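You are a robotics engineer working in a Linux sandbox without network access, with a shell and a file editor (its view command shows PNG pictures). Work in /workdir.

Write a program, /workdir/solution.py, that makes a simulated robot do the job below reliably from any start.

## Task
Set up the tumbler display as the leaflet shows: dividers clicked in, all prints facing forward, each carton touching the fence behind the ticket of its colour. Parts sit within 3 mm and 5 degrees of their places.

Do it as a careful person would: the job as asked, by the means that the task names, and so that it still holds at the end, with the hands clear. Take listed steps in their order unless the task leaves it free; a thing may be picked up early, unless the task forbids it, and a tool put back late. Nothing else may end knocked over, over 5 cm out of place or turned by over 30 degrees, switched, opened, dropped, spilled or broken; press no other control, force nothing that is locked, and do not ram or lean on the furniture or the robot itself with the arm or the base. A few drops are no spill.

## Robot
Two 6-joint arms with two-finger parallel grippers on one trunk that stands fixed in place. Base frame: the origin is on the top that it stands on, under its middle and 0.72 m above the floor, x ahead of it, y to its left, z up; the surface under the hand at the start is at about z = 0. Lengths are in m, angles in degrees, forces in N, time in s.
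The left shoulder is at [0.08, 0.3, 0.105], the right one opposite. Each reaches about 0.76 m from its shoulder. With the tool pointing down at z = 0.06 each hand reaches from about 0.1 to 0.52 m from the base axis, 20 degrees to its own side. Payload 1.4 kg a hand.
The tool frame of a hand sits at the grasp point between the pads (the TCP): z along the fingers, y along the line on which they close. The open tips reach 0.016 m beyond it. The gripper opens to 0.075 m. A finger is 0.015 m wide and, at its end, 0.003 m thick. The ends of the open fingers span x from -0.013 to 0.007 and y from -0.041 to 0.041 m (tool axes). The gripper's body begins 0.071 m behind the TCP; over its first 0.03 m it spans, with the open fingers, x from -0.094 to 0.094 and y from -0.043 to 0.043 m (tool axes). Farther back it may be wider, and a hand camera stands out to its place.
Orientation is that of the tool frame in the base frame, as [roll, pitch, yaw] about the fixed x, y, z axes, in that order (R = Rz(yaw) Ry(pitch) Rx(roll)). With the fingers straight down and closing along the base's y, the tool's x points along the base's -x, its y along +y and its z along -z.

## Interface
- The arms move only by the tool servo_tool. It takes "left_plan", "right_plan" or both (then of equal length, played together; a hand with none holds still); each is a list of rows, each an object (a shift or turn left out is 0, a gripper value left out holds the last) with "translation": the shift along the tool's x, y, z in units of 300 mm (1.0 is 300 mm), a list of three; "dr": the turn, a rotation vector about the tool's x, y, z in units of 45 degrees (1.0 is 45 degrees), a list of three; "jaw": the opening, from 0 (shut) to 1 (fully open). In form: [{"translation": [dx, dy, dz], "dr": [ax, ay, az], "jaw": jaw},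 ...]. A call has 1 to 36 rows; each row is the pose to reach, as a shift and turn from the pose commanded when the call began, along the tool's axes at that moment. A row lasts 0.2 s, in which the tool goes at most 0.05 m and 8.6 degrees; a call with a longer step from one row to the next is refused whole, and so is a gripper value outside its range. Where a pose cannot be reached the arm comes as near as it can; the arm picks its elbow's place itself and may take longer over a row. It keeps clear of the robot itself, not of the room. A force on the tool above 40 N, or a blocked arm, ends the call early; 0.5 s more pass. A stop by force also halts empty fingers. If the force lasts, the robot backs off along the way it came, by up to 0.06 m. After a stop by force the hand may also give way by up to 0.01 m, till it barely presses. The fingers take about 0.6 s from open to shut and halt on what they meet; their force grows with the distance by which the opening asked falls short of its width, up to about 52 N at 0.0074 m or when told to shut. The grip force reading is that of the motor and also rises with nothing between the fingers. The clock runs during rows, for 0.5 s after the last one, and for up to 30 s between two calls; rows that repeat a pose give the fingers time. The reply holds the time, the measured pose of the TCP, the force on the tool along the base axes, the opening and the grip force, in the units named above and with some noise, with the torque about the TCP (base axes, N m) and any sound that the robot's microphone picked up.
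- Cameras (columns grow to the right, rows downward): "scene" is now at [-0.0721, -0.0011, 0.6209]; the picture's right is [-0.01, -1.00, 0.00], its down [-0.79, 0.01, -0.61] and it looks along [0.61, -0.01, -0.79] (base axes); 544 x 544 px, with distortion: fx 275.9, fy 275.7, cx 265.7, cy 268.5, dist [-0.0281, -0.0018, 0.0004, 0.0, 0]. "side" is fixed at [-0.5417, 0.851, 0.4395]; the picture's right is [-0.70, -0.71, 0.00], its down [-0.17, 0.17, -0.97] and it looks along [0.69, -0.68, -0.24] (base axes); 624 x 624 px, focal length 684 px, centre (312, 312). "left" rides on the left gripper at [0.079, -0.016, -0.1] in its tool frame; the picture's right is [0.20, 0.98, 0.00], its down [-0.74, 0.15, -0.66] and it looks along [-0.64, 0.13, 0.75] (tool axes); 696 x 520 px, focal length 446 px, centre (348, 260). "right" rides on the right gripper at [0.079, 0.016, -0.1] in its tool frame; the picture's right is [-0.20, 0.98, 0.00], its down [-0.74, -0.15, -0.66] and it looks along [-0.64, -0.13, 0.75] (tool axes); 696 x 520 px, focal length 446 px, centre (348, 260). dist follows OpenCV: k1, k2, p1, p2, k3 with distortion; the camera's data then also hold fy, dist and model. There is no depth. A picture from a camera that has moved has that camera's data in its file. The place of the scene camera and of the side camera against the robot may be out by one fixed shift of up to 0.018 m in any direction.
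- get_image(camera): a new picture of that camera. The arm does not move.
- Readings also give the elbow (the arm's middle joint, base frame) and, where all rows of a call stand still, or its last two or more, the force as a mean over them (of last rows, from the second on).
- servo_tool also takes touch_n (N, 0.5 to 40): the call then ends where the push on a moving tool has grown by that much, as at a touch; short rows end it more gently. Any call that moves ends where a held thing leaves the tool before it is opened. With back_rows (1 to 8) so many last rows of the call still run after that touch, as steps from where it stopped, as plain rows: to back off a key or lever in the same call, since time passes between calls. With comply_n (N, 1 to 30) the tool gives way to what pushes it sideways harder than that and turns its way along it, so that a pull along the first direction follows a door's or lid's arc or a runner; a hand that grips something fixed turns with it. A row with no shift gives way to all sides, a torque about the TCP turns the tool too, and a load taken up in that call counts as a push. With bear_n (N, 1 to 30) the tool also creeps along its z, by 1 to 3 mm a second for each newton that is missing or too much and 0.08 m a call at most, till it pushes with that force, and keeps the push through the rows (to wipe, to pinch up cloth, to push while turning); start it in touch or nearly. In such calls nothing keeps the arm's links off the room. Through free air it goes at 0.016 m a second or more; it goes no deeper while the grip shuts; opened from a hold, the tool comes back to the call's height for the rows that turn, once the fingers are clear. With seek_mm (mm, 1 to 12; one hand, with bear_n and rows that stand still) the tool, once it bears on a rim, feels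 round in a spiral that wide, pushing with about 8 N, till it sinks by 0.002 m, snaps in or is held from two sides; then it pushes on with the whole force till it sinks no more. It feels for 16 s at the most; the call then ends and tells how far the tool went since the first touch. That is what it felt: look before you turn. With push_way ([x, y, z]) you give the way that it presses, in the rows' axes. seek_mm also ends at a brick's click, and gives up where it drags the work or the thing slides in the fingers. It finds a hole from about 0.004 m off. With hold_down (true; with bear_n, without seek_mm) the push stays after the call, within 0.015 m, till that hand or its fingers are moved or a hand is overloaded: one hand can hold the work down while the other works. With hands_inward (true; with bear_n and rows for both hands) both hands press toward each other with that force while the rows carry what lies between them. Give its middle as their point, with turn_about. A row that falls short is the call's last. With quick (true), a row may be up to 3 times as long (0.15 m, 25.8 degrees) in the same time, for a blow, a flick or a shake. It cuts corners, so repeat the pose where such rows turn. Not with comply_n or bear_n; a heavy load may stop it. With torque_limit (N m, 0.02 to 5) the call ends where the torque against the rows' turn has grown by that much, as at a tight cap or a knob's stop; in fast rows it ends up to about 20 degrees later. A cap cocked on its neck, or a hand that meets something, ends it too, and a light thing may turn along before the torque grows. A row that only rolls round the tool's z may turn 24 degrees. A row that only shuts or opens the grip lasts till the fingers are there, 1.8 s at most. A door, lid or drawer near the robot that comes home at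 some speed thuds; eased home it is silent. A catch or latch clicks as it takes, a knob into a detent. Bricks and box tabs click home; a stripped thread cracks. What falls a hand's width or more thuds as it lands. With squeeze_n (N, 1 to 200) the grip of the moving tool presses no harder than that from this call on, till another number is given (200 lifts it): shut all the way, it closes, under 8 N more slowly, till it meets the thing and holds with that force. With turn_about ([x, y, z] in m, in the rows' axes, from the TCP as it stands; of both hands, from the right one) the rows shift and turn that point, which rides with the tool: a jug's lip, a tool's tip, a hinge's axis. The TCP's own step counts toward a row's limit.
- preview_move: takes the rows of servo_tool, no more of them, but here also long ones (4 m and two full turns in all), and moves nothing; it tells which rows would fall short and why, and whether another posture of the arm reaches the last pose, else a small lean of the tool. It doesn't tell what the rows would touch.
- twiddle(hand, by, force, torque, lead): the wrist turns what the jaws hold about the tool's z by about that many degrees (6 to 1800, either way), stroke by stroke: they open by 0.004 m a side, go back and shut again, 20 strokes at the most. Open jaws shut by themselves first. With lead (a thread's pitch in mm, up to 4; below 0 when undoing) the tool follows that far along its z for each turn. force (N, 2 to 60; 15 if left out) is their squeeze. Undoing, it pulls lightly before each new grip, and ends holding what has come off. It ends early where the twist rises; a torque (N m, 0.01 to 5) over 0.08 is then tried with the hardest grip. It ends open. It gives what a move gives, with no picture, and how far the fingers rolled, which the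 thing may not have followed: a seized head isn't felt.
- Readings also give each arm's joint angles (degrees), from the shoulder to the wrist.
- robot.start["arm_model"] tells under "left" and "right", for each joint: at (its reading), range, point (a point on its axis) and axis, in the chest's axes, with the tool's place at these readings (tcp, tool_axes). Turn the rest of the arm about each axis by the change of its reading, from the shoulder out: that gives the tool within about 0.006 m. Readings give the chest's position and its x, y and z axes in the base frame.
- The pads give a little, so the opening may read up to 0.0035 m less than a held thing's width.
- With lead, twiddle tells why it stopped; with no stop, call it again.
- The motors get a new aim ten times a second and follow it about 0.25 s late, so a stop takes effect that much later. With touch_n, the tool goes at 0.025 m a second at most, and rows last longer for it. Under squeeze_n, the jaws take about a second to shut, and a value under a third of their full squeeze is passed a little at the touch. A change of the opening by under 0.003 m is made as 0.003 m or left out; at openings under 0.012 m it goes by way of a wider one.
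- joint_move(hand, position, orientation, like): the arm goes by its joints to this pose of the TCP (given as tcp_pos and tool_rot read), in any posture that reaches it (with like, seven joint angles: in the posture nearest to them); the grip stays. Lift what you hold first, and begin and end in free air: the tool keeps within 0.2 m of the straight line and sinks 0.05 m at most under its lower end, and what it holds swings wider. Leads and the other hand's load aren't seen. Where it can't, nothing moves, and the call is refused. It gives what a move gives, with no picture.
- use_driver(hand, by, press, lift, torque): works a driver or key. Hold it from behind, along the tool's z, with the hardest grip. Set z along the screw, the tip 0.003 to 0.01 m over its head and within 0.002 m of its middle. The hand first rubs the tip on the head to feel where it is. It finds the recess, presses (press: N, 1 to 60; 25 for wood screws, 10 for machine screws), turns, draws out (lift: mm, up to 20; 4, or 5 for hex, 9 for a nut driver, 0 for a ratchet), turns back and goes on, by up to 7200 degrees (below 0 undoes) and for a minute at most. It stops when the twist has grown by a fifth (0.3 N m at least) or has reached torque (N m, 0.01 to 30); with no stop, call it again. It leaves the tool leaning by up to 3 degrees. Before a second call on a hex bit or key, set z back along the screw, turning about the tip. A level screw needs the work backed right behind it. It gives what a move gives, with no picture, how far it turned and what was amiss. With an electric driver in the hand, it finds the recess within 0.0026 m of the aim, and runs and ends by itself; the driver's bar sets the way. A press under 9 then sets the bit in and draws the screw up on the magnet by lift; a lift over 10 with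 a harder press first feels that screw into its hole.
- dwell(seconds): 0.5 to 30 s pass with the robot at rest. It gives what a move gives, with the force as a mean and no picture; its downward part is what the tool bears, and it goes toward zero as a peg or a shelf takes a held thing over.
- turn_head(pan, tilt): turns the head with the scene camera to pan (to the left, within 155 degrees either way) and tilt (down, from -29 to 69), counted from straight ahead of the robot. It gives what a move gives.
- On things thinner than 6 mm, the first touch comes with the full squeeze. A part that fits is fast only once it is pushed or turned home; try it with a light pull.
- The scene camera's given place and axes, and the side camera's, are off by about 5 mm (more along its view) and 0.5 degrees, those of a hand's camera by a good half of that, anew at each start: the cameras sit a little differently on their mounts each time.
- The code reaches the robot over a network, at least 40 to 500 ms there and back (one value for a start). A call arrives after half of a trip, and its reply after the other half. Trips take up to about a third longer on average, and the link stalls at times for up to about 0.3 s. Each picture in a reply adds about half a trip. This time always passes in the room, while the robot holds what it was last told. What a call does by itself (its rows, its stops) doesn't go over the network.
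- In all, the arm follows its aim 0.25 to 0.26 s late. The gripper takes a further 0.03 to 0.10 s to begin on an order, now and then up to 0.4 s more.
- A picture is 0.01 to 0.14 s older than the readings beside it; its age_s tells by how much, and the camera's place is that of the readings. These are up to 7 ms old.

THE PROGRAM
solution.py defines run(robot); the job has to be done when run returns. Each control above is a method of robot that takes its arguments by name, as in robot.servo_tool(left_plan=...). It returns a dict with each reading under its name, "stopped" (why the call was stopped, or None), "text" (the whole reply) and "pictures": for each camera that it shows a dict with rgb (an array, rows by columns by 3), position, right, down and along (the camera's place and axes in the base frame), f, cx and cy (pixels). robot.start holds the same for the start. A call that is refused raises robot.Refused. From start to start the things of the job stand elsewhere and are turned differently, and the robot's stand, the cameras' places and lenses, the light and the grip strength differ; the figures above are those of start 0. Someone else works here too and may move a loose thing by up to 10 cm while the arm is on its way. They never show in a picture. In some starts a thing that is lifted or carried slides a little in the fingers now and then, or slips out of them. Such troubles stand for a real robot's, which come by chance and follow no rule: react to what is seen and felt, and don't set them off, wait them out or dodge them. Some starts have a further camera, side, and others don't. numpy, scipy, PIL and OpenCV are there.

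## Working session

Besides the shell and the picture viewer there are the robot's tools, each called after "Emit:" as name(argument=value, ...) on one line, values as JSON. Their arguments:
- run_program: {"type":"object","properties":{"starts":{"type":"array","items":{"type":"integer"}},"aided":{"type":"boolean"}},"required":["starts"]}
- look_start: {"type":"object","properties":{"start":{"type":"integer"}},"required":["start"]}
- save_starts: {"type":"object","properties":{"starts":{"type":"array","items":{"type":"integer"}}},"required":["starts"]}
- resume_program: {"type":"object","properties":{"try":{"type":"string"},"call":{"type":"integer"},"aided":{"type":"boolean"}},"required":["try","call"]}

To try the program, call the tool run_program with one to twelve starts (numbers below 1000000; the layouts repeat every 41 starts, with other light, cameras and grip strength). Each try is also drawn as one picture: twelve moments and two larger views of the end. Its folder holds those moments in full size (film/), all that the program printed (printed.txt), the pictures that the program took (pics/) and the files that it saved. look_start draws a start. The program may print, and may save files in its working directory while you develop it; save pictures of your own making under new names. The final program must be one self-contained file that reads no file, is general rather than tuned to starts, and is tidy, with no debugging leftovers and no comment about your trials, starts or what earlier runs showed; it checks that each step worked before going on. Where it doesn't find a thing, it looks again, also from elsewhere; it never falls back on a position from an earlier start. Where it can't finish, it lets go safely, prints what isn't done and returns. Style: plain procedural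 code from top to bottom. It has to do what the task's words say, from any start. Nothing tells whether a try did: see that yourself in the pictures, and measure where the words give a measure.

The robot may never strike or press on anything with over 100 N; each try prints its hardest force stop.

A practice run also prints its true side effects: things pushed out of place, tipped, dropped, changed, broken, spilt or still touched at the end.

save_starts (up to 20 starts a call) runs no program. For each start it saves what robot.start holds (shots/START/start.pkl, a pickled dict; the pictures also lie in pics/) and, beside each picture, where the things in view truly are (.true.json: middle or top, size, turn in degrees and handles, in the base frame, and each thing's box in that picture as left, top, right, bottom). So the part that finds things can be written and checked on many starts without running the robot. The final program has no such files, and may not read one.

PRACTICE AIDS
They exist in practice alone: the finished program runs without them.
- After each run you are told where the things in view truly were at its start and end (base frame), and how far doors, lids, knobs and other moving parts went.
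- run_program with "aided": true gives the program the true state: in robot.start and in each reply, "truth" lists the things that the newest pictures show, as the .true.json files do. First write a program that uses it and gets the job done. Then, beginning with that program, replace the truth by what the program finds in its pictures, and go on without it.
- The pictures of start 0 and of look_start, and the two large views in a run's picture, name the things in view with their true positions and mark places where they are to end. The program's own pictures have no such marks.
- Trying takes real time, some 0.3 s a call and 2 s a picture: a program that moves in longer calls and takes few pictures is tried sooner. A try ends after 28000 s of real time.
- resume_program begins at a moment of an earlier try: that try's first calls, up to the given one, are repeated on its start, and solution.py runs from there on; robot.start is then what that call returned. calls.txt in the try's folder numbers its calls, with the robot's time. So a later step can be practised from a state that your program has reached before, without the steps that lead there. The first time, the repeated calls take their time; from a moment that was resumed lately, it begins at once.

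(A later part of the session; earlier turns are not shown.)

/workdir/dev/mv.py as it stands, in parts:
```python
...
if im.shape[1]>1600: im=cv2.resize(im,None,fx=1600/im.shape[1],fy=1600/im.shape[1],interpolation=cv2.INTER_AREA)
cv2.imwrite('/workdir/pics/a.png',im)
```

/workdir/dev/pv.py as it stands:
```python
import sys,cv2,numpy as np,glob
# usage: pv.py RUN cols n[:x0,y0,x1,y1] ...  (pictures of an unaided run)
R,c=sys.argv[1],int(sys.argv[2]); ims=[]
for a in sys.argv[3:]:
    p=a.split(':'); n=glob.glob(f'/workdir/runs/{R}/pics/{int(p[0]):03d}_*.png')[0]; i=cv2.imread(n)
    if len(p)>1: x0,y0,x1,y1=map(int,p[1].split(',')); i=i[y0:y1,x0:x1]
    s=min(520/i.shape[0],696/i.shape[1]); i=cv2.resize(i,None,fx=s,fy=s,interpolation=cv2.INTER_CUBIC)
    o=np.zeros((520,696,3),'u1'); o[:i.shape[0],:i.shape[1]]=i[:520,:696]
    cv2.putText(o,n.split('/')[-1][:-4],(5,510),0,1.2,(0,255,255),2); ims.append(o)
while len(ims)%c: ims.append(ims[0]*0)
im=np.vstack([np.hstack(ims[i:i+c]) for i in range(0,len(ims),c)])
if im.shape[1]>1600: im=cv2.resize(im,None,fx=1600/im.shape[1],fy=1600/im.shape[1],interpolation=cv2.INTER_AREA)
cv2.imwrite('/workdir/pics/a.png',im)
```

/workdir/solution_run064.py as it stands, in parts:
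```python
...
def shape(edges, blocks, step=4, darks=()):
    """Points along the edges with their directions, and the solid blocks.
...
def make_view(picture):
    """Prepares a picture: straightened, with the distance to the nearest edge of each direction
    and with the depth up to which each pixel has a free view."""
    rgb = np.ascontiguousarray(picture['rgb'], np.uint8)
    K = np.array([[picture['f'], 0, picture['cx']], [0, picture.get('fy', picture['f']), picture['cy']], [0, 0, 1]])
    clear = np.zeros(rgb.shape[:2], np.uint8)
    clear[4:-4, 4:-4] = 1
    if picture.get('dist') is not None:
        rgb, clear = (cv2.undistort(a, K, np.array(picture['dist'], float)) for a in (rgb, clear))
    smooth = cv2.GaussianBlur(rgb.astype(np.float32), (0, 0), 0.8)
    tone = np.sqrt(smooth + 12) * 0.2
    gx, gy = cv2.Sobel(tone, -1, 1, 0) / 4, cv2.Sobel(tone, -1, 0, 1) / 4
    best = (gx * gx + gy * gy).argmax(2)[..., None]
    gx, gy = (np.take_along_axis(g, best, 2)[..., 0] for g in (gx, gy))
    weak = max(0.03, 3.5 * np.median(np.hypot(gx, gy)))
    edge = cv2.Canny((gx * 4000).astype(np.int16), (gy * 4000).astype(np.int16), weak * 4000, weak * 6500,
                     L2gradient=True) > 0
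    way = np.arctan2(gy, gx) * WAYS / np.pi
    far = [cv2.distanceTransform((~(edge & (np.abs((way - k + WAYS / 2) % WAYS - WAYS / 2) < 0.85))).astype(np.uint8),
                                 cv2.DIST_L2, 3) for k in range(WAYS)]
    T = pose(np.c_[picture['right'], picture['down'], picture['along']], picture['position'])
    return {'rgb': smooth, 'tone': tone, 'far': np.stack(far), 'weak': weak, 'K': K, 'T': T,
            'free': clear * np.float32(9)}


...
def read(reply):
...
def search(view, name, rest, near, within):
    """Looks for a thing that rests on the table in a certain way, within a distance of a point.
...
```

View /workdir/runs/064_start3013/film.png

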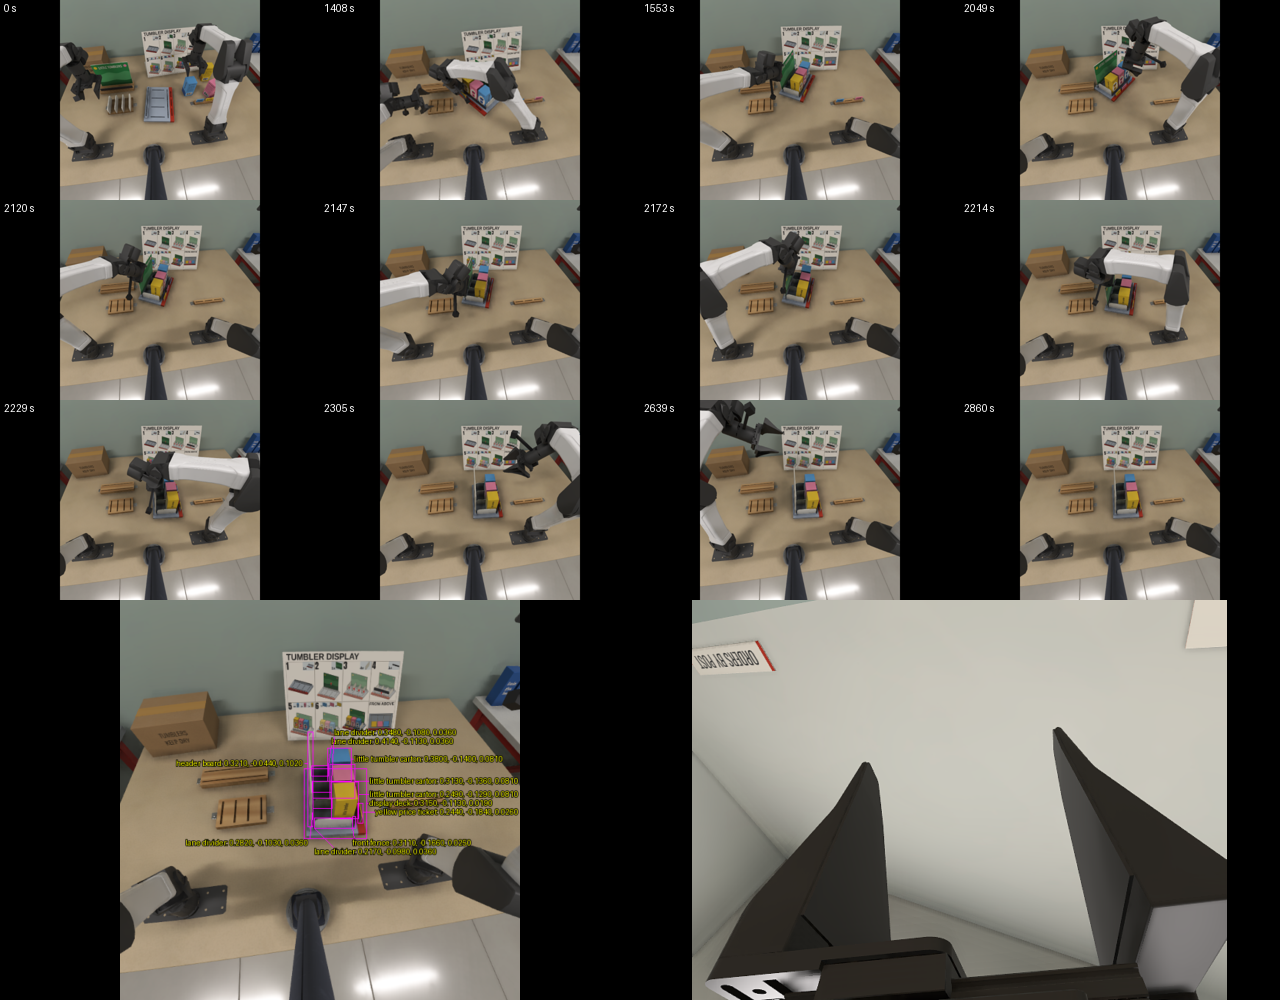

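```bash
cd /workdir; cat > dev/front.py <<'E'
# usage: front.py RUN:x,y,yaw ...  shows the late hand picture that sees the display's front best
import sys,cv2,numpy as np,glob,json,os
ims=[]
for a in sys.argv[1:]:
    R,p=a.split(':'); x,y,w=map(float,p.split(',')); w=np.radians(w); n=np.array([np.sin(w),-np.cos(w),0]); c=np.array([x,y,70])/1e3+0.05*n
    fs=sorted(glob.glob(f'/workdir/runs/{R}/pics/*.json'),key=lambda s:int(os.path.basename(s).split('_')[0]))[-45:]
    best=[]
    for fn in fs:
        d=json.load(open(fn)); v=c-d['position']; r=np.linalg.norm(v); v/=r
        best.append((min(-v@n,.75)+3*min(0,v@d['along']-.95)-abs(r-.3)*1.0,fn,d,v))
    s,fn,d,v=max(best,key=lambda b:b[0]); i=cv2.imread(fn[:-4]+'png')
    if 'scene' in fn:
        u=np.array([v@d['right'],v@d['down']])/(v@d['along'])*276+270; u=u.astype(int); i=i[max(0,u[1]-70):u[1]+60,max(0,u[0]-87):u[0]+87]
    i=cv2.resize(i,(696,520),interpolation=cv2.INTER_CUBIC); cv2.putText(i,R[-4:]+' '+os.path.basename(fn)[:-5],(5,510),0,1,(0,255,255),2); ims.append(i)
c=min(3,len(ims))
while len(ims)%c: ims.append(ims[0]*0)
im=np.vstack([np.hstack(ims[i:i+c]) for i in range(0,len(ims),c)])
if im.shape[1]>1600: im=cv2.resize(im,None,fx=1600/im.shape[1],fy=1600/im.shape[1],interpolation=cv2.INTER_AREA)
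cv2.imwrite('/workdir/pics/a.png',im)
E
python3 dev/front.py 064_start3012:300,-236,-125 064_start3013:315,-113,-4 064_start3014:257,4,-104 064_start3015:334,-206,-55 064_start3016:336,-1,-136
```

```text
(no output)
```

View /workdir/pics/a.png

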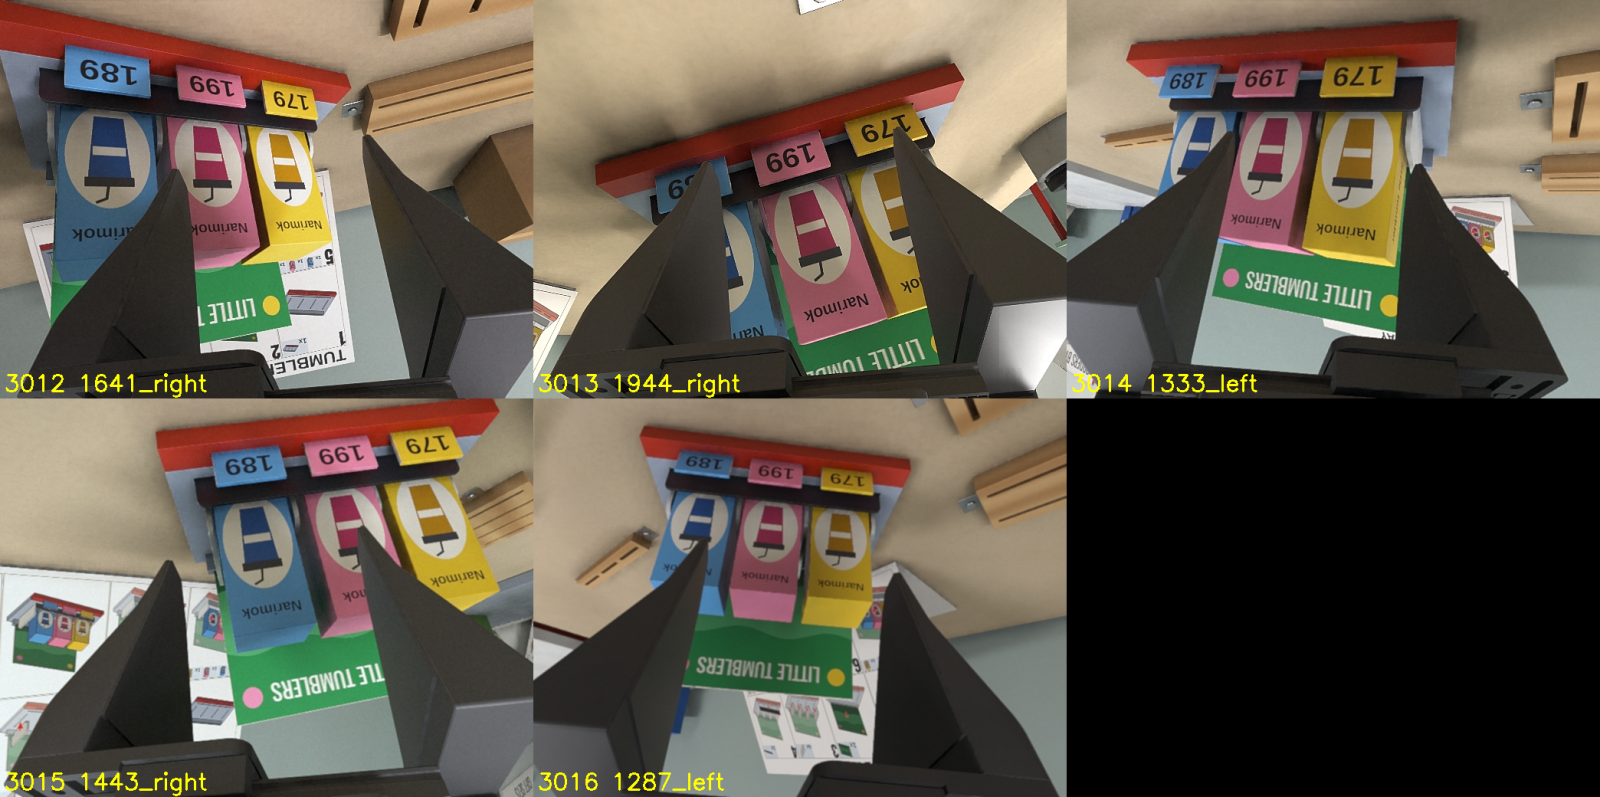

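```bash
cd /workdir; ls runs/064_start3013/pics | grep png | sort -n | tail -14 | tr '\n' ' '; python3 dev/pv.py 064_start3013 3 $(ls runs/064_start3013/pics | grep png | grep -v scene | sort -n | tail -9 | cut -d_ -f1)
```

```text
1940_right.png 1942_right.png 1944_right.png 1946_right.png 1948_right.png 1950_right.png 1952_right.png 1954_right.png 1956_right.png 1958_right.png 1960_right.png 1962_right.png 1965_right.png 1968_right.png 
```

View /workdir/pics/a.png

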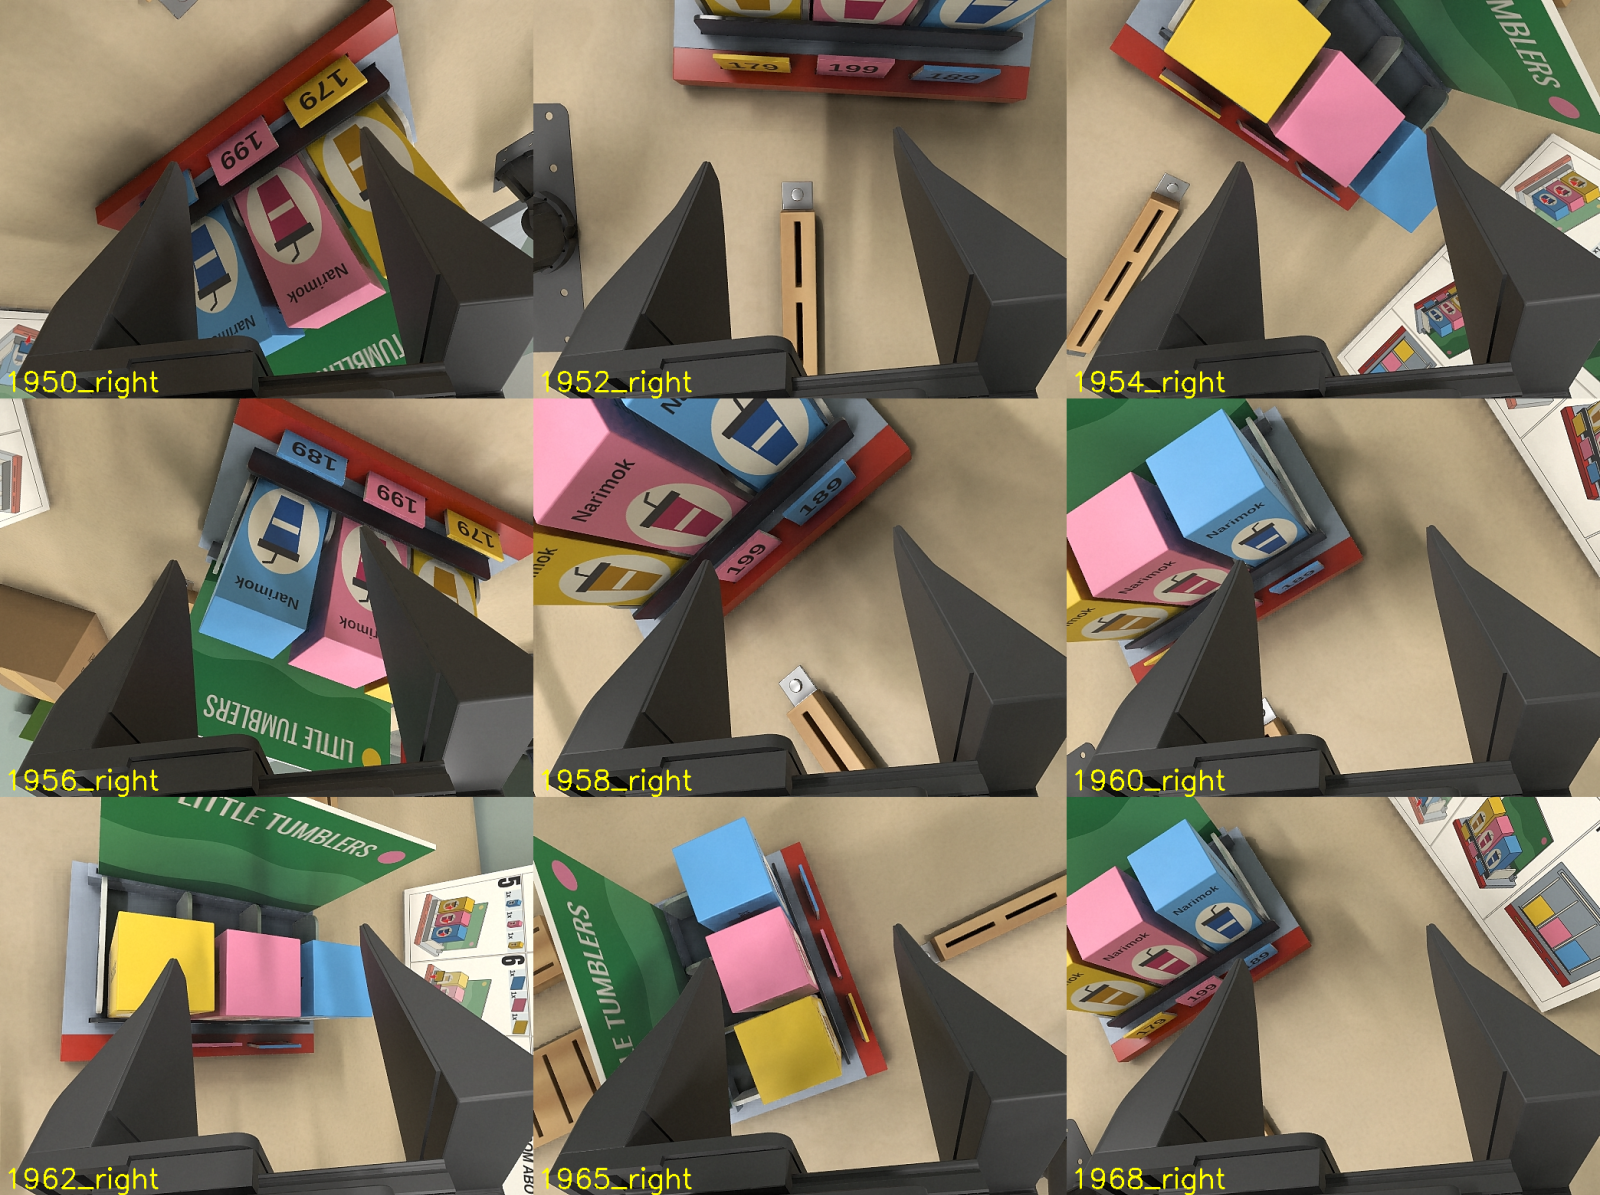

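```bash
cd /workdir; cat src/i_cartons.py
```

```text
# ---------------------------------------------------------------- the cartons


def free_places(name):
    """Poses for a carton on the bare table, clear of all else."""
    places = place(RANDOM.uniform(0.15, 0.48, 3000), RANDOM.uniform(-0.6, 0.6, 3000),
                   RANDOM.uniform(-np.pi, np.pi, 3000))
    places = places[gap(carry(places, spots([0], [0], (10, 120))), 0.04, obstacles(name)[1:]) > 0.035]
    view, round_it = take_view('scene'), carry(places, spots((-55, 0, 55), (-55, 0, 55), [1]))
    seen = visible(view, round_it.reshape(-1, 3)).reshape(-1, 9)
    bare = pixel(painted(view, ['table', 'wood']), project(view, carry(inv(pose_of(view['camera'])), round_it)))
    return places[(seen & ~bare).sum(1) < 2][:250]


def free_spot(name, goal):
    """A pose on the table to which a hand can bring a carton: one from which a hand can take it on to its goal,
    or without a goal, one that is out of the deck's way. Also gives the score of the worse of those grasps."""
    places = free_places(name)
    first = grasp_scores(name, pose_of(name)[None], places).max((0, 2))
    second = first if goal is None else np.maximum(grasp_scores(name, places, goal[None]).max((0, 2)), -3)
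    far = norm(places[:, :2, 3] - pose_of('deck')[:2, 3], axis=1)
    k = (first + second + (8 * np.minimum(far, 0.45) if goal is None else -far)).argmax()
    return places[k], min(first[k], second[k])


def on_a_side(name, places):
    """Poses for a part that lies at these places, on one side or another."""
    return places @ LYING[kind_of(name)] @ turn(2, np.arange(len(places)) * (90 if name in CARTONS else 180) * DEG)


def look_at_held(hand, name):
    """Looks how a part sits in the fingers, ever more widely. Tells by how much it has swung there."""
    before = THINGS[name]['at']
    for sizes in (IN_HAND, SWUNG, SWUNG):
        slid(name, sizes)
        if look([hand, 'scene'], name):
            break
    return norm(twist(inv(before) @ THINGS[name]['at'])[3:])


def set_down(hand, name, spot):
    """Puts a held carton on a spot of the table."""
    travel(hand, reach(hand, shift(z=0.04) @ spot @ inv(THINGS[name]['at'])))
    if look_at_held(hand, name) > 12 * DEG:
        raise Trouble(f'the {name} has swung in the fingers')
    if glide(hand, [shift(z=z) @ spot @ inv(THINGS[name]['at']) for z in (0.03, 0.004, -0.004)], 0.004):
        raise Trouble(f'the hand met something with the {name}')
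    DEV.say('  set', f(inv(spot) @ pose_of(name)), ARMS[hand]['force'])  #D
    glide(hand, [pose_of(hand)])
    set_thing(name, None, shift(*(pose_of(name) - spot)[:2, 3]) @ spot, (4, 4, 0.1, 0, 0, 3))
    let_go(hand, HANDLING['carton']['loose'])
    if not look([hand, 'scene'], name):
        lose(name)


def move_carton(name, spot):
    _, hand, grasp, _ = best_grasp(name, spot[None])
    DEV.say('TURN', name, hand, f(spot))  #D
    park(other(hand))
    take(hand, name, grasp)
    set_down(hand, name, spot)


def make_room(name, within, aside):
    """Moves the nearest carton that can be moved away from a thing, but for those set aside before.
    Tells whether there was one."""
    far = {carton: norm(pose_of(carton)[:2, 3] - pose_of(name)[:2, 3]) for carton in CARTONS}
    for carton in sorted(CARTONS, key=far.get):
        if THINGS[carton]['on'] is None and 0 < far[carton] < within and carton not in aside and not lies(carton):
            spot, score = free_spot(carton, None)
            if score > -1:
                aside.append(carton)
                move_carton(carton, spot)
                return True
    return False


def stand_up(name):
    """Stands a fallen carton on its foot again. Where no grasp does that, it is first turned as it lies."""
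    vote, aside = 0, []
    for hand in nearer_first(pose_of(name)[:3, 3]) * 2:
        if abs(vote) < 0.5 and inspect(name, [hand]):
            vote += read_ends(take_view(hand), name)
            DEV.say('  ends', name, vote)  #D
    if not vote:
        lose(name)
    if vote < 0:
        set_thing(name, None, upended(name), ON_TABLE, votes=np.zeros(4))
    for _ in range(5):
        spot, score = free_spot(name, None)
        if score > -0.2:
            return move_carton(name, spot)
        places = free_places(name)
        lying = on_a_side(name, places)
        scores = np.minimum(grasp_scores(name, pose_of(name)[None], lying).max((0, 2)),
                            grasp_scores(name, lying, places[::-1]).max((0, 2)))
        if score > -1 and (aside or scores.max() < score + 0.2):
            return move_carton(name, spot)
        if scores.max() > -1:
            aside.append(name)
            move_carton(name, lying[scores.argmax()])
        elif not make_room(name, 0.2, aside):
            break
    raise Trouble(f'no hand can stand the {name} up')


def find_lane(hand, name):
    """Brings a held carton over its lane and lowers it between the dividers, one edge first."""
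    pose_for = partial(entering, 'carton', 1, 1)
    approach(hand, tool_for(name, pose_for((0.011, 0.008, 0.075), lean=0)), 'place')
    eyes = observe(hand, name)
    measure(eyes, name)
    if THINGS[name]['votes'].argmax():
        raise Trouble(f'the {name} faces the wrong way')
    rim = 0.046
    for x in (-0.003, -0.006, 0, -0.009):
        glide(hand, [tool_for(name, pose_for((x, 0.008, z), lean=0)) for z in (0.062, 0.056)], 0.005)
        measure(eyes, name)
        settle(hand, tool_for(name, pose_for((x, 0.008, rim + 0.006), lean=0)), pose_of('place')[:3, 3] + (0, 0, 0.052))
        put(hand, name, [(pose_for((x, 0.008, rim + z), tilt, 0), (0, 0, 0)) for x, z, tilt in
                         ((x, 0.006, 1), (x, -0.0045, 1), (0.004, -0.0055, 1), (0.004, -0.007, 0), (0.001, -0.008, 0))])
        level = partial(pose_for, tilt=0, lean=0)
        at, rests = feel(hand, name, 0, level, np.array([0.001, 0.008, rim]), (0, 0, -1), -0.03, 2)
        if not rests:
            glide(hand, [tool_for(name, pose_for((0, 0.008, z), 0)) for z in (0.027, 0.007)], 0.005)
            return eyes
        rim = np.clip(at[2], 0.039, 0.05)
    raise Trouble(f'the {name} does not find its lane')


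def push_up(hand, name, x):
    """Feels for the deck under a held carton and then for the fence before it.
    One that is held by its sides would swing in the fingers, so it goes only just as far as the fence."""
    pose_for, at = partial(entering, 'carton', 0, 1, tilt=0), np.array([x, 0.008, 0.007])
    swings = abs(THINGS[name]['at'][1, 0]) > 0.5
    settle(hand, tool_for(name, pose_for(at)), pose_of('place')[:3, 3])
    at[2] = feel(hand, name, 0, pose_for, at, (0, 0, -1), 0.006, 1.4)[0][2] + 0.001
    at[1] = feel(hand, name, 0, pose_for, at, (0, -1, 0), 0.0018 if swings else 0.008, 2)[0][1]
    if swings:
        stages = [(0.001, 1, 0, 0.3), (0.002, 1, 0, 0.7)]
    else:
        stages = [(0.001, 1, 1, 0.5), (0.002, 0, 0.5, 1), (0.002, 0, 0, 1)]
    stages = [(pose_for(at - (0, 0, z), lean=lean), (0, -force, -down)) for z, lean, force, down in stages]
    put(hand, name, stages, step=0.002)
    DEV.say('  pushed', f(offset(name)))  #D
    DEV.check(name)  #D


def shelve(hand, name):
    """Stands a held carton in the middle of its lane and slides it up to the fence, foot first."""
    eyes, x = observe(hand, name) if in_lane(name) else find_lane(hand, name), 0
    THINGS['fence']['nudges'] = 0
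    if measure(eyes, name)[2] > 0.022:
        raise Trouble(f'the {name} does not go down in its lane')
    for _ in range(4):
        push_up(hand, name, x)
        miss = measure(eyes, name)[0]
        if abs(miss) < 0.001:
            break
        x = np.clip(x - 0.5 * miss, -0.0015, 0.0015)
    THINGS[name]['seatings'] = THINGS[name].get('seatings', 0) + 1
    release(hand, name, 0.0013 + 0.0005 * THINGS[name]['seatings'])
```

```bash
cd /workdir; python3 dev/pv.py 064_start3013 2 1962:90,120,430,360 1965:200,120,460,420
```

```text
(no output)
```

View /workdir/pics/a.png

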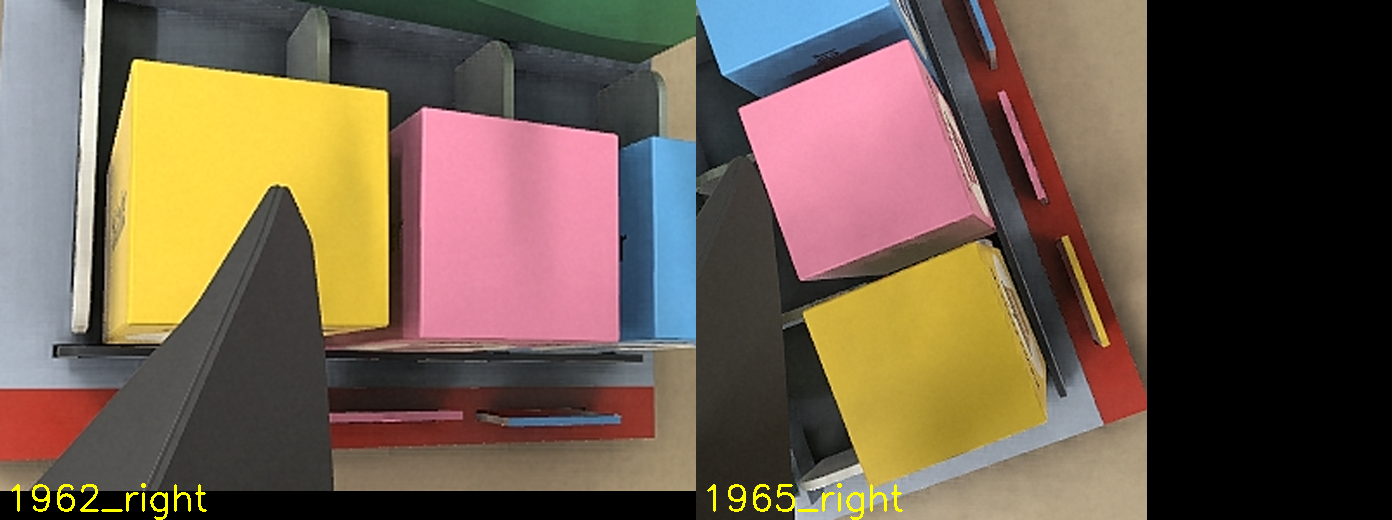

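```bash
cd /workdir; cat > dev/an96.py <<'E'
import glob,re,numpy as np
np.set_printoptions(precision=1,suppress=True,linewidth=200)
S=[];ends=[]
for fn in sorted(glob.glob('/workdir/runs/0[3-6]*/out.txt')):
    L=open(fn).read().splitlines()
    for i,l in enumerate(L):
        m=re.match(r'  seat (\w+) carton \[(.*?)\]',l)
        if m and i+1<len(L) and 'TRUE' in L[i+1]:
            b=np.array(m[2].replace('|','').split(),float); t=np.array(re.search(r'in deck \[(.*?)\]',L[i+1])[1].split(),float)
            yaw=float(re.search(r'yaw (-?\d+)',L[i+1])[1])
            if abs(t[2]-81)<1.5 and abs(t[1]+22.5)<8: S.append((int(fn.split('/')[-2][:3]),b[1],t[1]+22.5,b[5],yaw))
    e=[(float(re.search(r'\[(.*?)\]',l)[1].split()[1])+22.5,float(l.split()[-1])) for l in L[-20:] if l.startswith('END little') and '81.0' in l]
    if len(e)==3 and 'The display is set up.' in L: ends.append((fn.split('/')[-2],e))
S=np.array(S)
for lo in (30,40,45,50):
    s=S[S[:,0]>=lo]; d=s[:,1]-s[:,2]
    print(lo,len(s),'err mean %.2f sd %.2f'%(d.mean(),d.std()),np.percentile(d,[1,5,25,50,75,95,99]),'true',np.percentile(s[:,2],[1,5,25,50,75,90,95,99]),'yaw err sd %.2f'%(s[:,3]-s[:,4]).std())
for n,e in ends: print(n,' '.join('%.1f/%.0f'%x for x in e))
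E
python3 dev/an96.py
```

```text
30 528 err mean 0.30 sd 1.37 [-2.2 -1.3 -0.3  0.2  0.8  2.   3.8] true [-1.4 -1.  -0.5  0.   0.7  1.6  2.8  7. ] yaw err sd 0.56
40 224 err mean 0.28 sd 1.17 [-2.5 -1.3 -0.3  0.2  0.8  2.1  3.9] true [-1.3 -1.  -0.6  0.   0.6  1.6  2.8  6.3] yaw err sd 0.55
45 153 err mean 0.20 sd 1.05 [-2.1 -1.  -0.3  0.1  0.7  1.7  3.5] true [-1.1 -0.7 -0.5  0.   0.7  1.7  2.9  6.8] yaw err sd 0.47
50 153 err mean 0.20 sd 1.05 [-2.1 -1.  -0.3  0.1  0.7  1.7  3.5] true [-1.1 -0.7 -0.5  0.   0.7  1.7  2.9  6.8] yaw err sd 0.47
031_start258 1.1/0 -0.6/0 0.5/0
031_start259 0.3/0 -0.2/0 0.3/0
031_start260 -0.5/0 -0.4/0 -0.9/0
031_start263 0.7/0 -0.3/0 0.2/0
031_start264 0.7/-1 0.0/0 1.3/-2
035_start266 0.4/0 1.0/0 0.6/0
035_start267 0.3/-1 -1.1/0 -0.3/-1
035_start268 0.6/0 0.5/0 0.1/0
035_start269 1.2/1 -0.3/0 -0.5/0
035_start270 1.2/1 1.6/0 2.4/0
035_start271 1.1/2 0.3/0 1.2/0
036_start272 0.7/0 0.0/0 0.0/0
036_start273 0.1/0 -0.2/0 1.2/0
036_start274 0.6/0 0.6/0 -0.1/0
036_start275 -0.4/1 0.0/1 0.8/1
036_start276 0.0/0 -0.3/0 0.0/0
039_start278 -0.5/0 -0.3/0 -0.9/0
039_start279 0.9/0 -0.8/-1 -1.4/-1
039_start280 0.7/0 0.2/0 -0.8/0
043_start262 0.1/2 1.0/1 0.9/0
043_start281 0.5/0 0.6/0 0.6/0
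043_start283 -0.6/0 0.1/-1 -0.9/0
043_start284 -1.3/0 -0.6/0 0.2/0
051_start253 1.0/-1 0.0/-1 -0.2/-1
051_start286 0.6/0 -0.1/0 -0.3/0
054_start3005 0.5/0 0.7/0 1.5/0
054_start3007 0.9/0 0.0/0 -0.6/0
054_start3008 -0.6/0 -0.7/0 -0.6/0
055_start285 0.7/-1 -0.5/0 -0.6/0
056_start3009 -0.1/0 0.6/-1 0.8/-4
```

```bash
cd /workdir; cat > dev/an97.py <<'E'
import glob,re,numpy as np
np.set_printoptions(precision=1,suppress=True,linewidth=200)
S=[]
for fn in sorted(glob.glob('/workdir/runs/0[4-6]*/out.txt')):
    L=open(fn).read().splitlines(); seq={}
    for i,l in enumerate(L):
        if l.startswith('DRAG'):
            for v in seq.values():
                if v[-1]!='D': v.append('D')
        m=re.match(r'PLAN (\w+) carton',l)
        if m and m[1] in seq: seq[m[1]].append('| RESEAT')
        m=re.match(r'  seat (\w+) carton \[(.*?)\]',l)
        if m and i+1<len(L) and 'TRUE' in L[i+1]:
            b=np.array(m[2].replace('|','').split(),float); t=np.array(re.search(r'in deck \[(.*?)\]',L[i+1])[1].split(),float)-({'yellow':-66,'pink':0,'blue':66}[m[1]],-22.5,81)
            if abs(t[2])<1.5 and abs(t[1])<8: S.append((*b[:2],*t[:2]))
            seq.setdefault(m[1],[]).append('%.1f,%.1f(%.1f,%.1f)'%(*b[:2],*t[:2]))
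    if int(fn.split('/')[-2][:3])>=43:
        for k,v in seq.items(): print(fn.split('/')[-2][-4:],k[0],' '.join(v))
S=np.array(S); d=S[:,0]-S[:,2]
print(len(S),'x err sd %.2f'%d.std(),np.percentile(d,[1,5,25,50,75,95,99]),'true',np.percentile(np.abs(S[:,2]),[25,50,75,90,95,99]),'slope',np.polyfit(S[:,2],S[:,0],1))
E
python3 dev/an97.py | cut -c1-210; sed -n '/^def inspect/,/^def [a-z]/p' src/l_survey.py src/f_search.py
```

```text
t262 y 0.8,-0.8(1.0,0.6) 0.4,-0.3(1.0,0.6) D 0.4,-0.6(0.6,0.1) 0.7,0.2(0.6,0.1) 0.6,0.4(0.6,0.1) 0.7,1.6(0.6,0.1)
t262 p 1.1,-1.7(2.1,0.1) 1.6,0.1(2.1,0.1) D 2.1,0.5(2.8,1.0) 2.6,0.9(2.8,1.0) 2.6,1.1(2.8,1.0) 2.6,2.1(2.8,1.0)
t262 b -2.5,1.1(-1.8,1.0) -1.6,1.1(-1.8,1.0) -2.0,1.5(-1.8,1.0) D -0.2,1.8(0.0,3.0) 0.2,3.2(0.0,3.0) 0.2,2.4(0.0,3.0) | RESEAT -0.6,-0.2(-0.2,0.2) -0.1,-1.1(-0.2,0.2) -0.5,0.9(-0.9,0.9)
t281 y 1.8,1.7(1.3,-0.4) 0.5,-0.8(1.3,-0.4) 1.1,-0.3(1.3,-0.4) 0.7,1.3(0.9,0.5) 0.6,-0.2(0.9,0.5)
t281 p 0.7,0.1(0.2,0.1) 1.7,4.5(3.3,2.8) 2.3,3.3(3.3,2.8) | RESEAT 0.8,-0.0(1.5,-0.3) 1.0,-0.5(1.5,-0.3) 1.4,0.2(1.1,0.6) 1.3,0.7(1.1,0.6)
t281 b 0.5,1.0(1.7,-0.2) 0.7,0.1(1.7,-0.2) 1.1,1.8(1.7,-0.2) 1.3,0.5(1.2,0.6) 0.7,0.8(1.2,0.6)
t283 y -2.2,-0.8(-3.2,-0.6) -2.7,-0.4(-3.2,-0.6) -2.6,-0.2(-3.2,-0.6) -1.7,0.2(-3.2,-0.6)
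t283 p -0.2,0.5(-0.5,0.1) 0.1,0.5(-0.5,0.1) 0.1,0.8(-0.5,0.1) -0.1,0.5(-0.5,0.1)
t283 b -2.4,1.3(-2.6,-0.9) -0.8,-1.4(-2.6,-0.9) -1.6,-0.1(-2.6,-0.9) -1.6,0.8(-2.6,-0.9) -0.8,2.4(-2.6,-0.9) -1.3,0.4(-2.6,-0.9)
t284 y -1.6,3.1(-1.5,0.6) -7.1,6.9(-1.5,0.6) | RESEAT 2.5,0.2(3.2,-1.1) 3.1,-0.2(3.2,-1.1) | RESEAT 0.1,-0.6(-0.9,-1.3) -0.6,0.4(-0.9,-1.3) -0.3,-5.1(-0.9,-1.3) -0.2,0.8(-0.9,-1.3) -0.7,-0.1(-0.9,-1.3)
t284 p 2.1,3.1(0.1,-0.6) 0.2,1.3(0.1,-0.6) -0.3,-1.2(0.1,-0.6) -0.3,-1.1(0.1,-0.6) -0.4,-1.1(0.1,-0.6)
t284 b 1.1,0.6(1.2,0.2) 0.7,0.9(1.2,0.2) 1.3,0.1(1.2,0.2) 1.2,0.4(1.2,0.2)
t253 y 1.8,0.3(1.1,0.1) 1.2,-0.2(1.1,0.1) 3.0,0.2(1.5,1.0) 1.3,-0.4(1.5,1.0) 1.4,-0.5(1.5,1.0)
t253 p 1.6,-0.0(1.4,0.2) 1.4,0.4(1.4,0.2) -0.3,3.0(-0.6,3.2) -0.0,2.5(-0.6,3.2) | RESEAT -0.3,0.7(-0.8,0.0) -0.3,-0.8(-0.8,0.0) -0.5,-0.8(-0.8,0.0)
t253 b 1.1,-1.0(0.0,-1.2) 1.1,0.2(0.0,-1.2) 1.0,-0.4(0.4,-0.2) 1.6,-0.2(0.4,-0.2) 0.6,0.8(0.4,-0.2)
t285 y -1.5,0.2(-1.8,-0.5) -1.6,0.1(-1.8,-0.5)
t285 p -0.7,-0.3(-0.4,-0.6) -0.8,0.2(-0.4,-0.6)
t285 b -1.9,0.7(-3.0,-0.2) -1.9,-0.8(-3.0,-0.2)
t286 y -0.1,-0.8(-0.8,0.6) -3.7,1.3(-0.8,0.6) -0.3,0.2(-0.8,0.6) -0.0,0.4(-0.8,0.6) -0.3,0.9(-0.8,0.6) -1.4,-0.5(-0.8,0.6)
t286 p -1.8,-0.8(-2.6,-0.6) -2.6,0.0(-2.6,-0.6) -2.4,0.0(-3.5,-0.1) -1.4,0.1(-3.5,-0.1) -2.1,-0.1(-3.5,-0.1) -2.7,0.5(-3.5,-0.1)
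t286 b -2.9,0.4(-3.5,-0.1) -2.3,4.3(-3.5,-0.1) | RESEAT 1.8,1.4(0.7,0.9) 1.4,2.3(0.7,0.9) 1.5,2.6(1.2,1.7) 1.9,1.4(1.2,1.7) 1.2,3.0(1.2,1.7) 1.6,2.5(1.2,1.7) | RESEAT -0.4,-0.3(-1.2,-0.3) -0.5,0.3(-1.2,-0.3) -0
3005 y 0.5,2.2(1.1,0.5) 0.8,0.9(1.1,0.5) 0.1,0.9(1.1,0.5) -0.4,0.6(1.1,0.5)
3005 p 0.6,1.2(1.1,-0.6) 0.7,-0.1(1.1,-0.6) 0.5,1.5(0.4,0.7) 0.8,1.0(0.4,0.7)
3005 b 0.7,0.2(0.6,0.5) 1.1,0.3(0.6,0.5) 0.5,1.4(0.8,1.5) 0.1,3.1(0.8,1.5) 0.8,0.8(0.8,1.5)
3007 y -1.6,0.8(-1.7,0.9) D -1.3,0.4(-1.7,0.9) -1.5,0.5(-1.7,0.9) -1.6,0.2(-1.7,0.9)
3007 p -2.3,0.0(-2.5,0.3) -2.1,-0.7(-2.5,0.3) | RESEAT -0.9,-0.2(-0.3,0.0) D 1.2,3.1(-0.3,0.0) 0.4,0.2(-0.3,0.0) -0.1,-0.4(-0.3,0.0) -0.5,0.4(-0.3,0.0)
3007 b -1.3,0.4(-1.1,-0.6) -1.2,-0.8(-1.1,-0.6) -0.9,0.7(-1.1,-0.6) -1.3,0.1(-1.1,-0.6)
3008 y -1.6,0.7(-0.9,-0.6) -1.5,0.4(-0.9,-0.6) 0.2,3.3(-0.9,-0.6) -1.5,-0.2(-0.9,-0.6) -2.3,0.1(-0.9,-0.6)
3008 p -1.6,-0.3(-0.6,-0.7) -1.7,-0.4(-0.6,-0.7) -1.0,0.2(-0.6,-0.7) -1.4,-0.2(-0.6,-0.7)
3008 b -3.0,0.1(-2.2,-1.0) 1.8,-3.7(-2.2,-1.0) | RESEAT 0.2,0.3(0.8,-0.6) -0.3,-0.7(0.8,-0.6) 0.3,-2.0(0.8,-0.6) -0.9,2.5(0.8,-0.6) -0.3,1.5(0.8,-0.6)
t285 y -1.8,-1.0(-1.4,-0.3) -1.3,-0.1(-1.4,-0.3) -1.5,-0.1(-1.4,0.7) -1.0,-0.2(-1.4,0.7)
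t285 p -0.0,-0.6(0.6,-0.5) 0.2,-0.5(0.6,-0.5) 1.0,-0.9(0.6,-0.5) 0.4,-0.8(0.6,-0.5)
t285 b -1.3,-0.2(-1.4,-0.6) -1.5,-0.5(-1.4,-0.6) -1.7,-0.2(-1.4,-0.6) -1.5,-0.8(-1.4,-0.6)
3009 y -0.4,-0.1(-0.4,-0.4) -1.2,-0.9(-0.4,-0.4) D 2.2,2.3(2.2,1.4)
3009 p -2.9,-0.2(-2.4,0.0) -2.2,-0.6(-2.4,0.0) | RESEAT 2.2,-1.5(3.3,-0.6) 2.8,-0.3(3.3,-0.6) D 2.0,5.5(1.6,5.4) 1.8,6.5(1.6,5.4) | RESEAT | RESEAT | RESEAT | RESEAT | RESEAT | RESEAT | RESEAT | RESEAT
3009 b -1.1,1.1(-0.1,-0.1) -1.0,0.2(-0.1,-0.1) D 0.7,14.0(0.8,14.3) 0.3,13.7(0.8,14.3)
2999 y -0.0,-0.5(-0.1,-0.1) -0.9,-3.1(-2.3,1.9) -1.7,1.2(-2.3,1.9) -1.4,1.7(-2.3,1.9) D
2999 p 1.1,0.7(-0.3,1.2) -0.2,6.0(1.6,6.3) 1.4,5.9(1.6,6.3) | RESEAT 1.7,-0.6(2.6,0.0) 1.9,-0.1(2.6,0.0) D
2999 b 1.6,0.3(1.0,-0.2) 0.2,1.4(1.0,-0.2) 1.6,-0.5(1.0,-0.2) D
3005 y 2.0,0.6(1.8,-0.7) 0.9,0.9(1.8,-0.7)
3005 p -0.4,-0.7(-1.1,-1.0)
3009 y -1.8,0.8(-1.2,0.6) -1.2,0.1(-1.2,0.6) -1.3,0.6(-1.2,0.6) -0.8,0.7(-1.2,0.6) D -2.4,0.5(-0.1,18.7) 0.3,15.4(-0.2,15.1) 0.5,16.0(-0.2,15.1) | RESEAT -0.8,0.8(-1.1,-0.1) -0.3,2.0(-1.1,-0.1) -0.7,2.2(-1.1,-0
3009 p 1.3,-1.4(0.0,-0.1) -2.0,0.7(-2.8,-0.1) -2.7,-0.2(-2.8,-0.1) D -0.5,7.2(-0.9,7.3) 1.2,6.9(-0.9,7.3) | RESEAT 0.1,0.3(-1.9,0.6) -0.1,-0.1(-1.9,0.6) -0.5,0.8(-1.9,0.6) -0.7,1.3(-1.9,0.6)
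3009 b 0.2,1.8(-2.4,2.7) -1.6,3.5(-2.4,2.7) -2.3,2.4(-2.4,2.7) | RESEAT 1.9,0.2(1.2,0.6) 1.1,0.3(1.2,0.6) D -0.1,0.2(-1.9,0.8) -1.3,0.6(-1.9,0.8) -1.2,1.9(-1.9,0.8) -1.5,1.6(-1.9,0.8)
224 x err sd 0.91 [-1.8 -1.1 -0.4  0.1  0.6  1.5  2.1] true [0.8 1.2 1.9 2.8 3.2 3.5] slope [0.8 0.1]
def inspect(name, hands, facing=ANYHOW):
    """Takes a close look at a thing with the first of these hands that can. Tells whether it was seen."""
    for hand in hands:
        if not riders_of(hand):
            base = THINGS[name]['on']
            if base in HANDS:
                base = None
            else:
                park(other(hand))
            if watch(hand, name, *[base] * bool(base), facing=facing):
                parts = [part for part in riders_of(base or name) if 'votes' in THINGS[part] and part != name]
                return name in look([hand], *[base] * bool(base), name, *parts)
    return False


def read_tickets():
```

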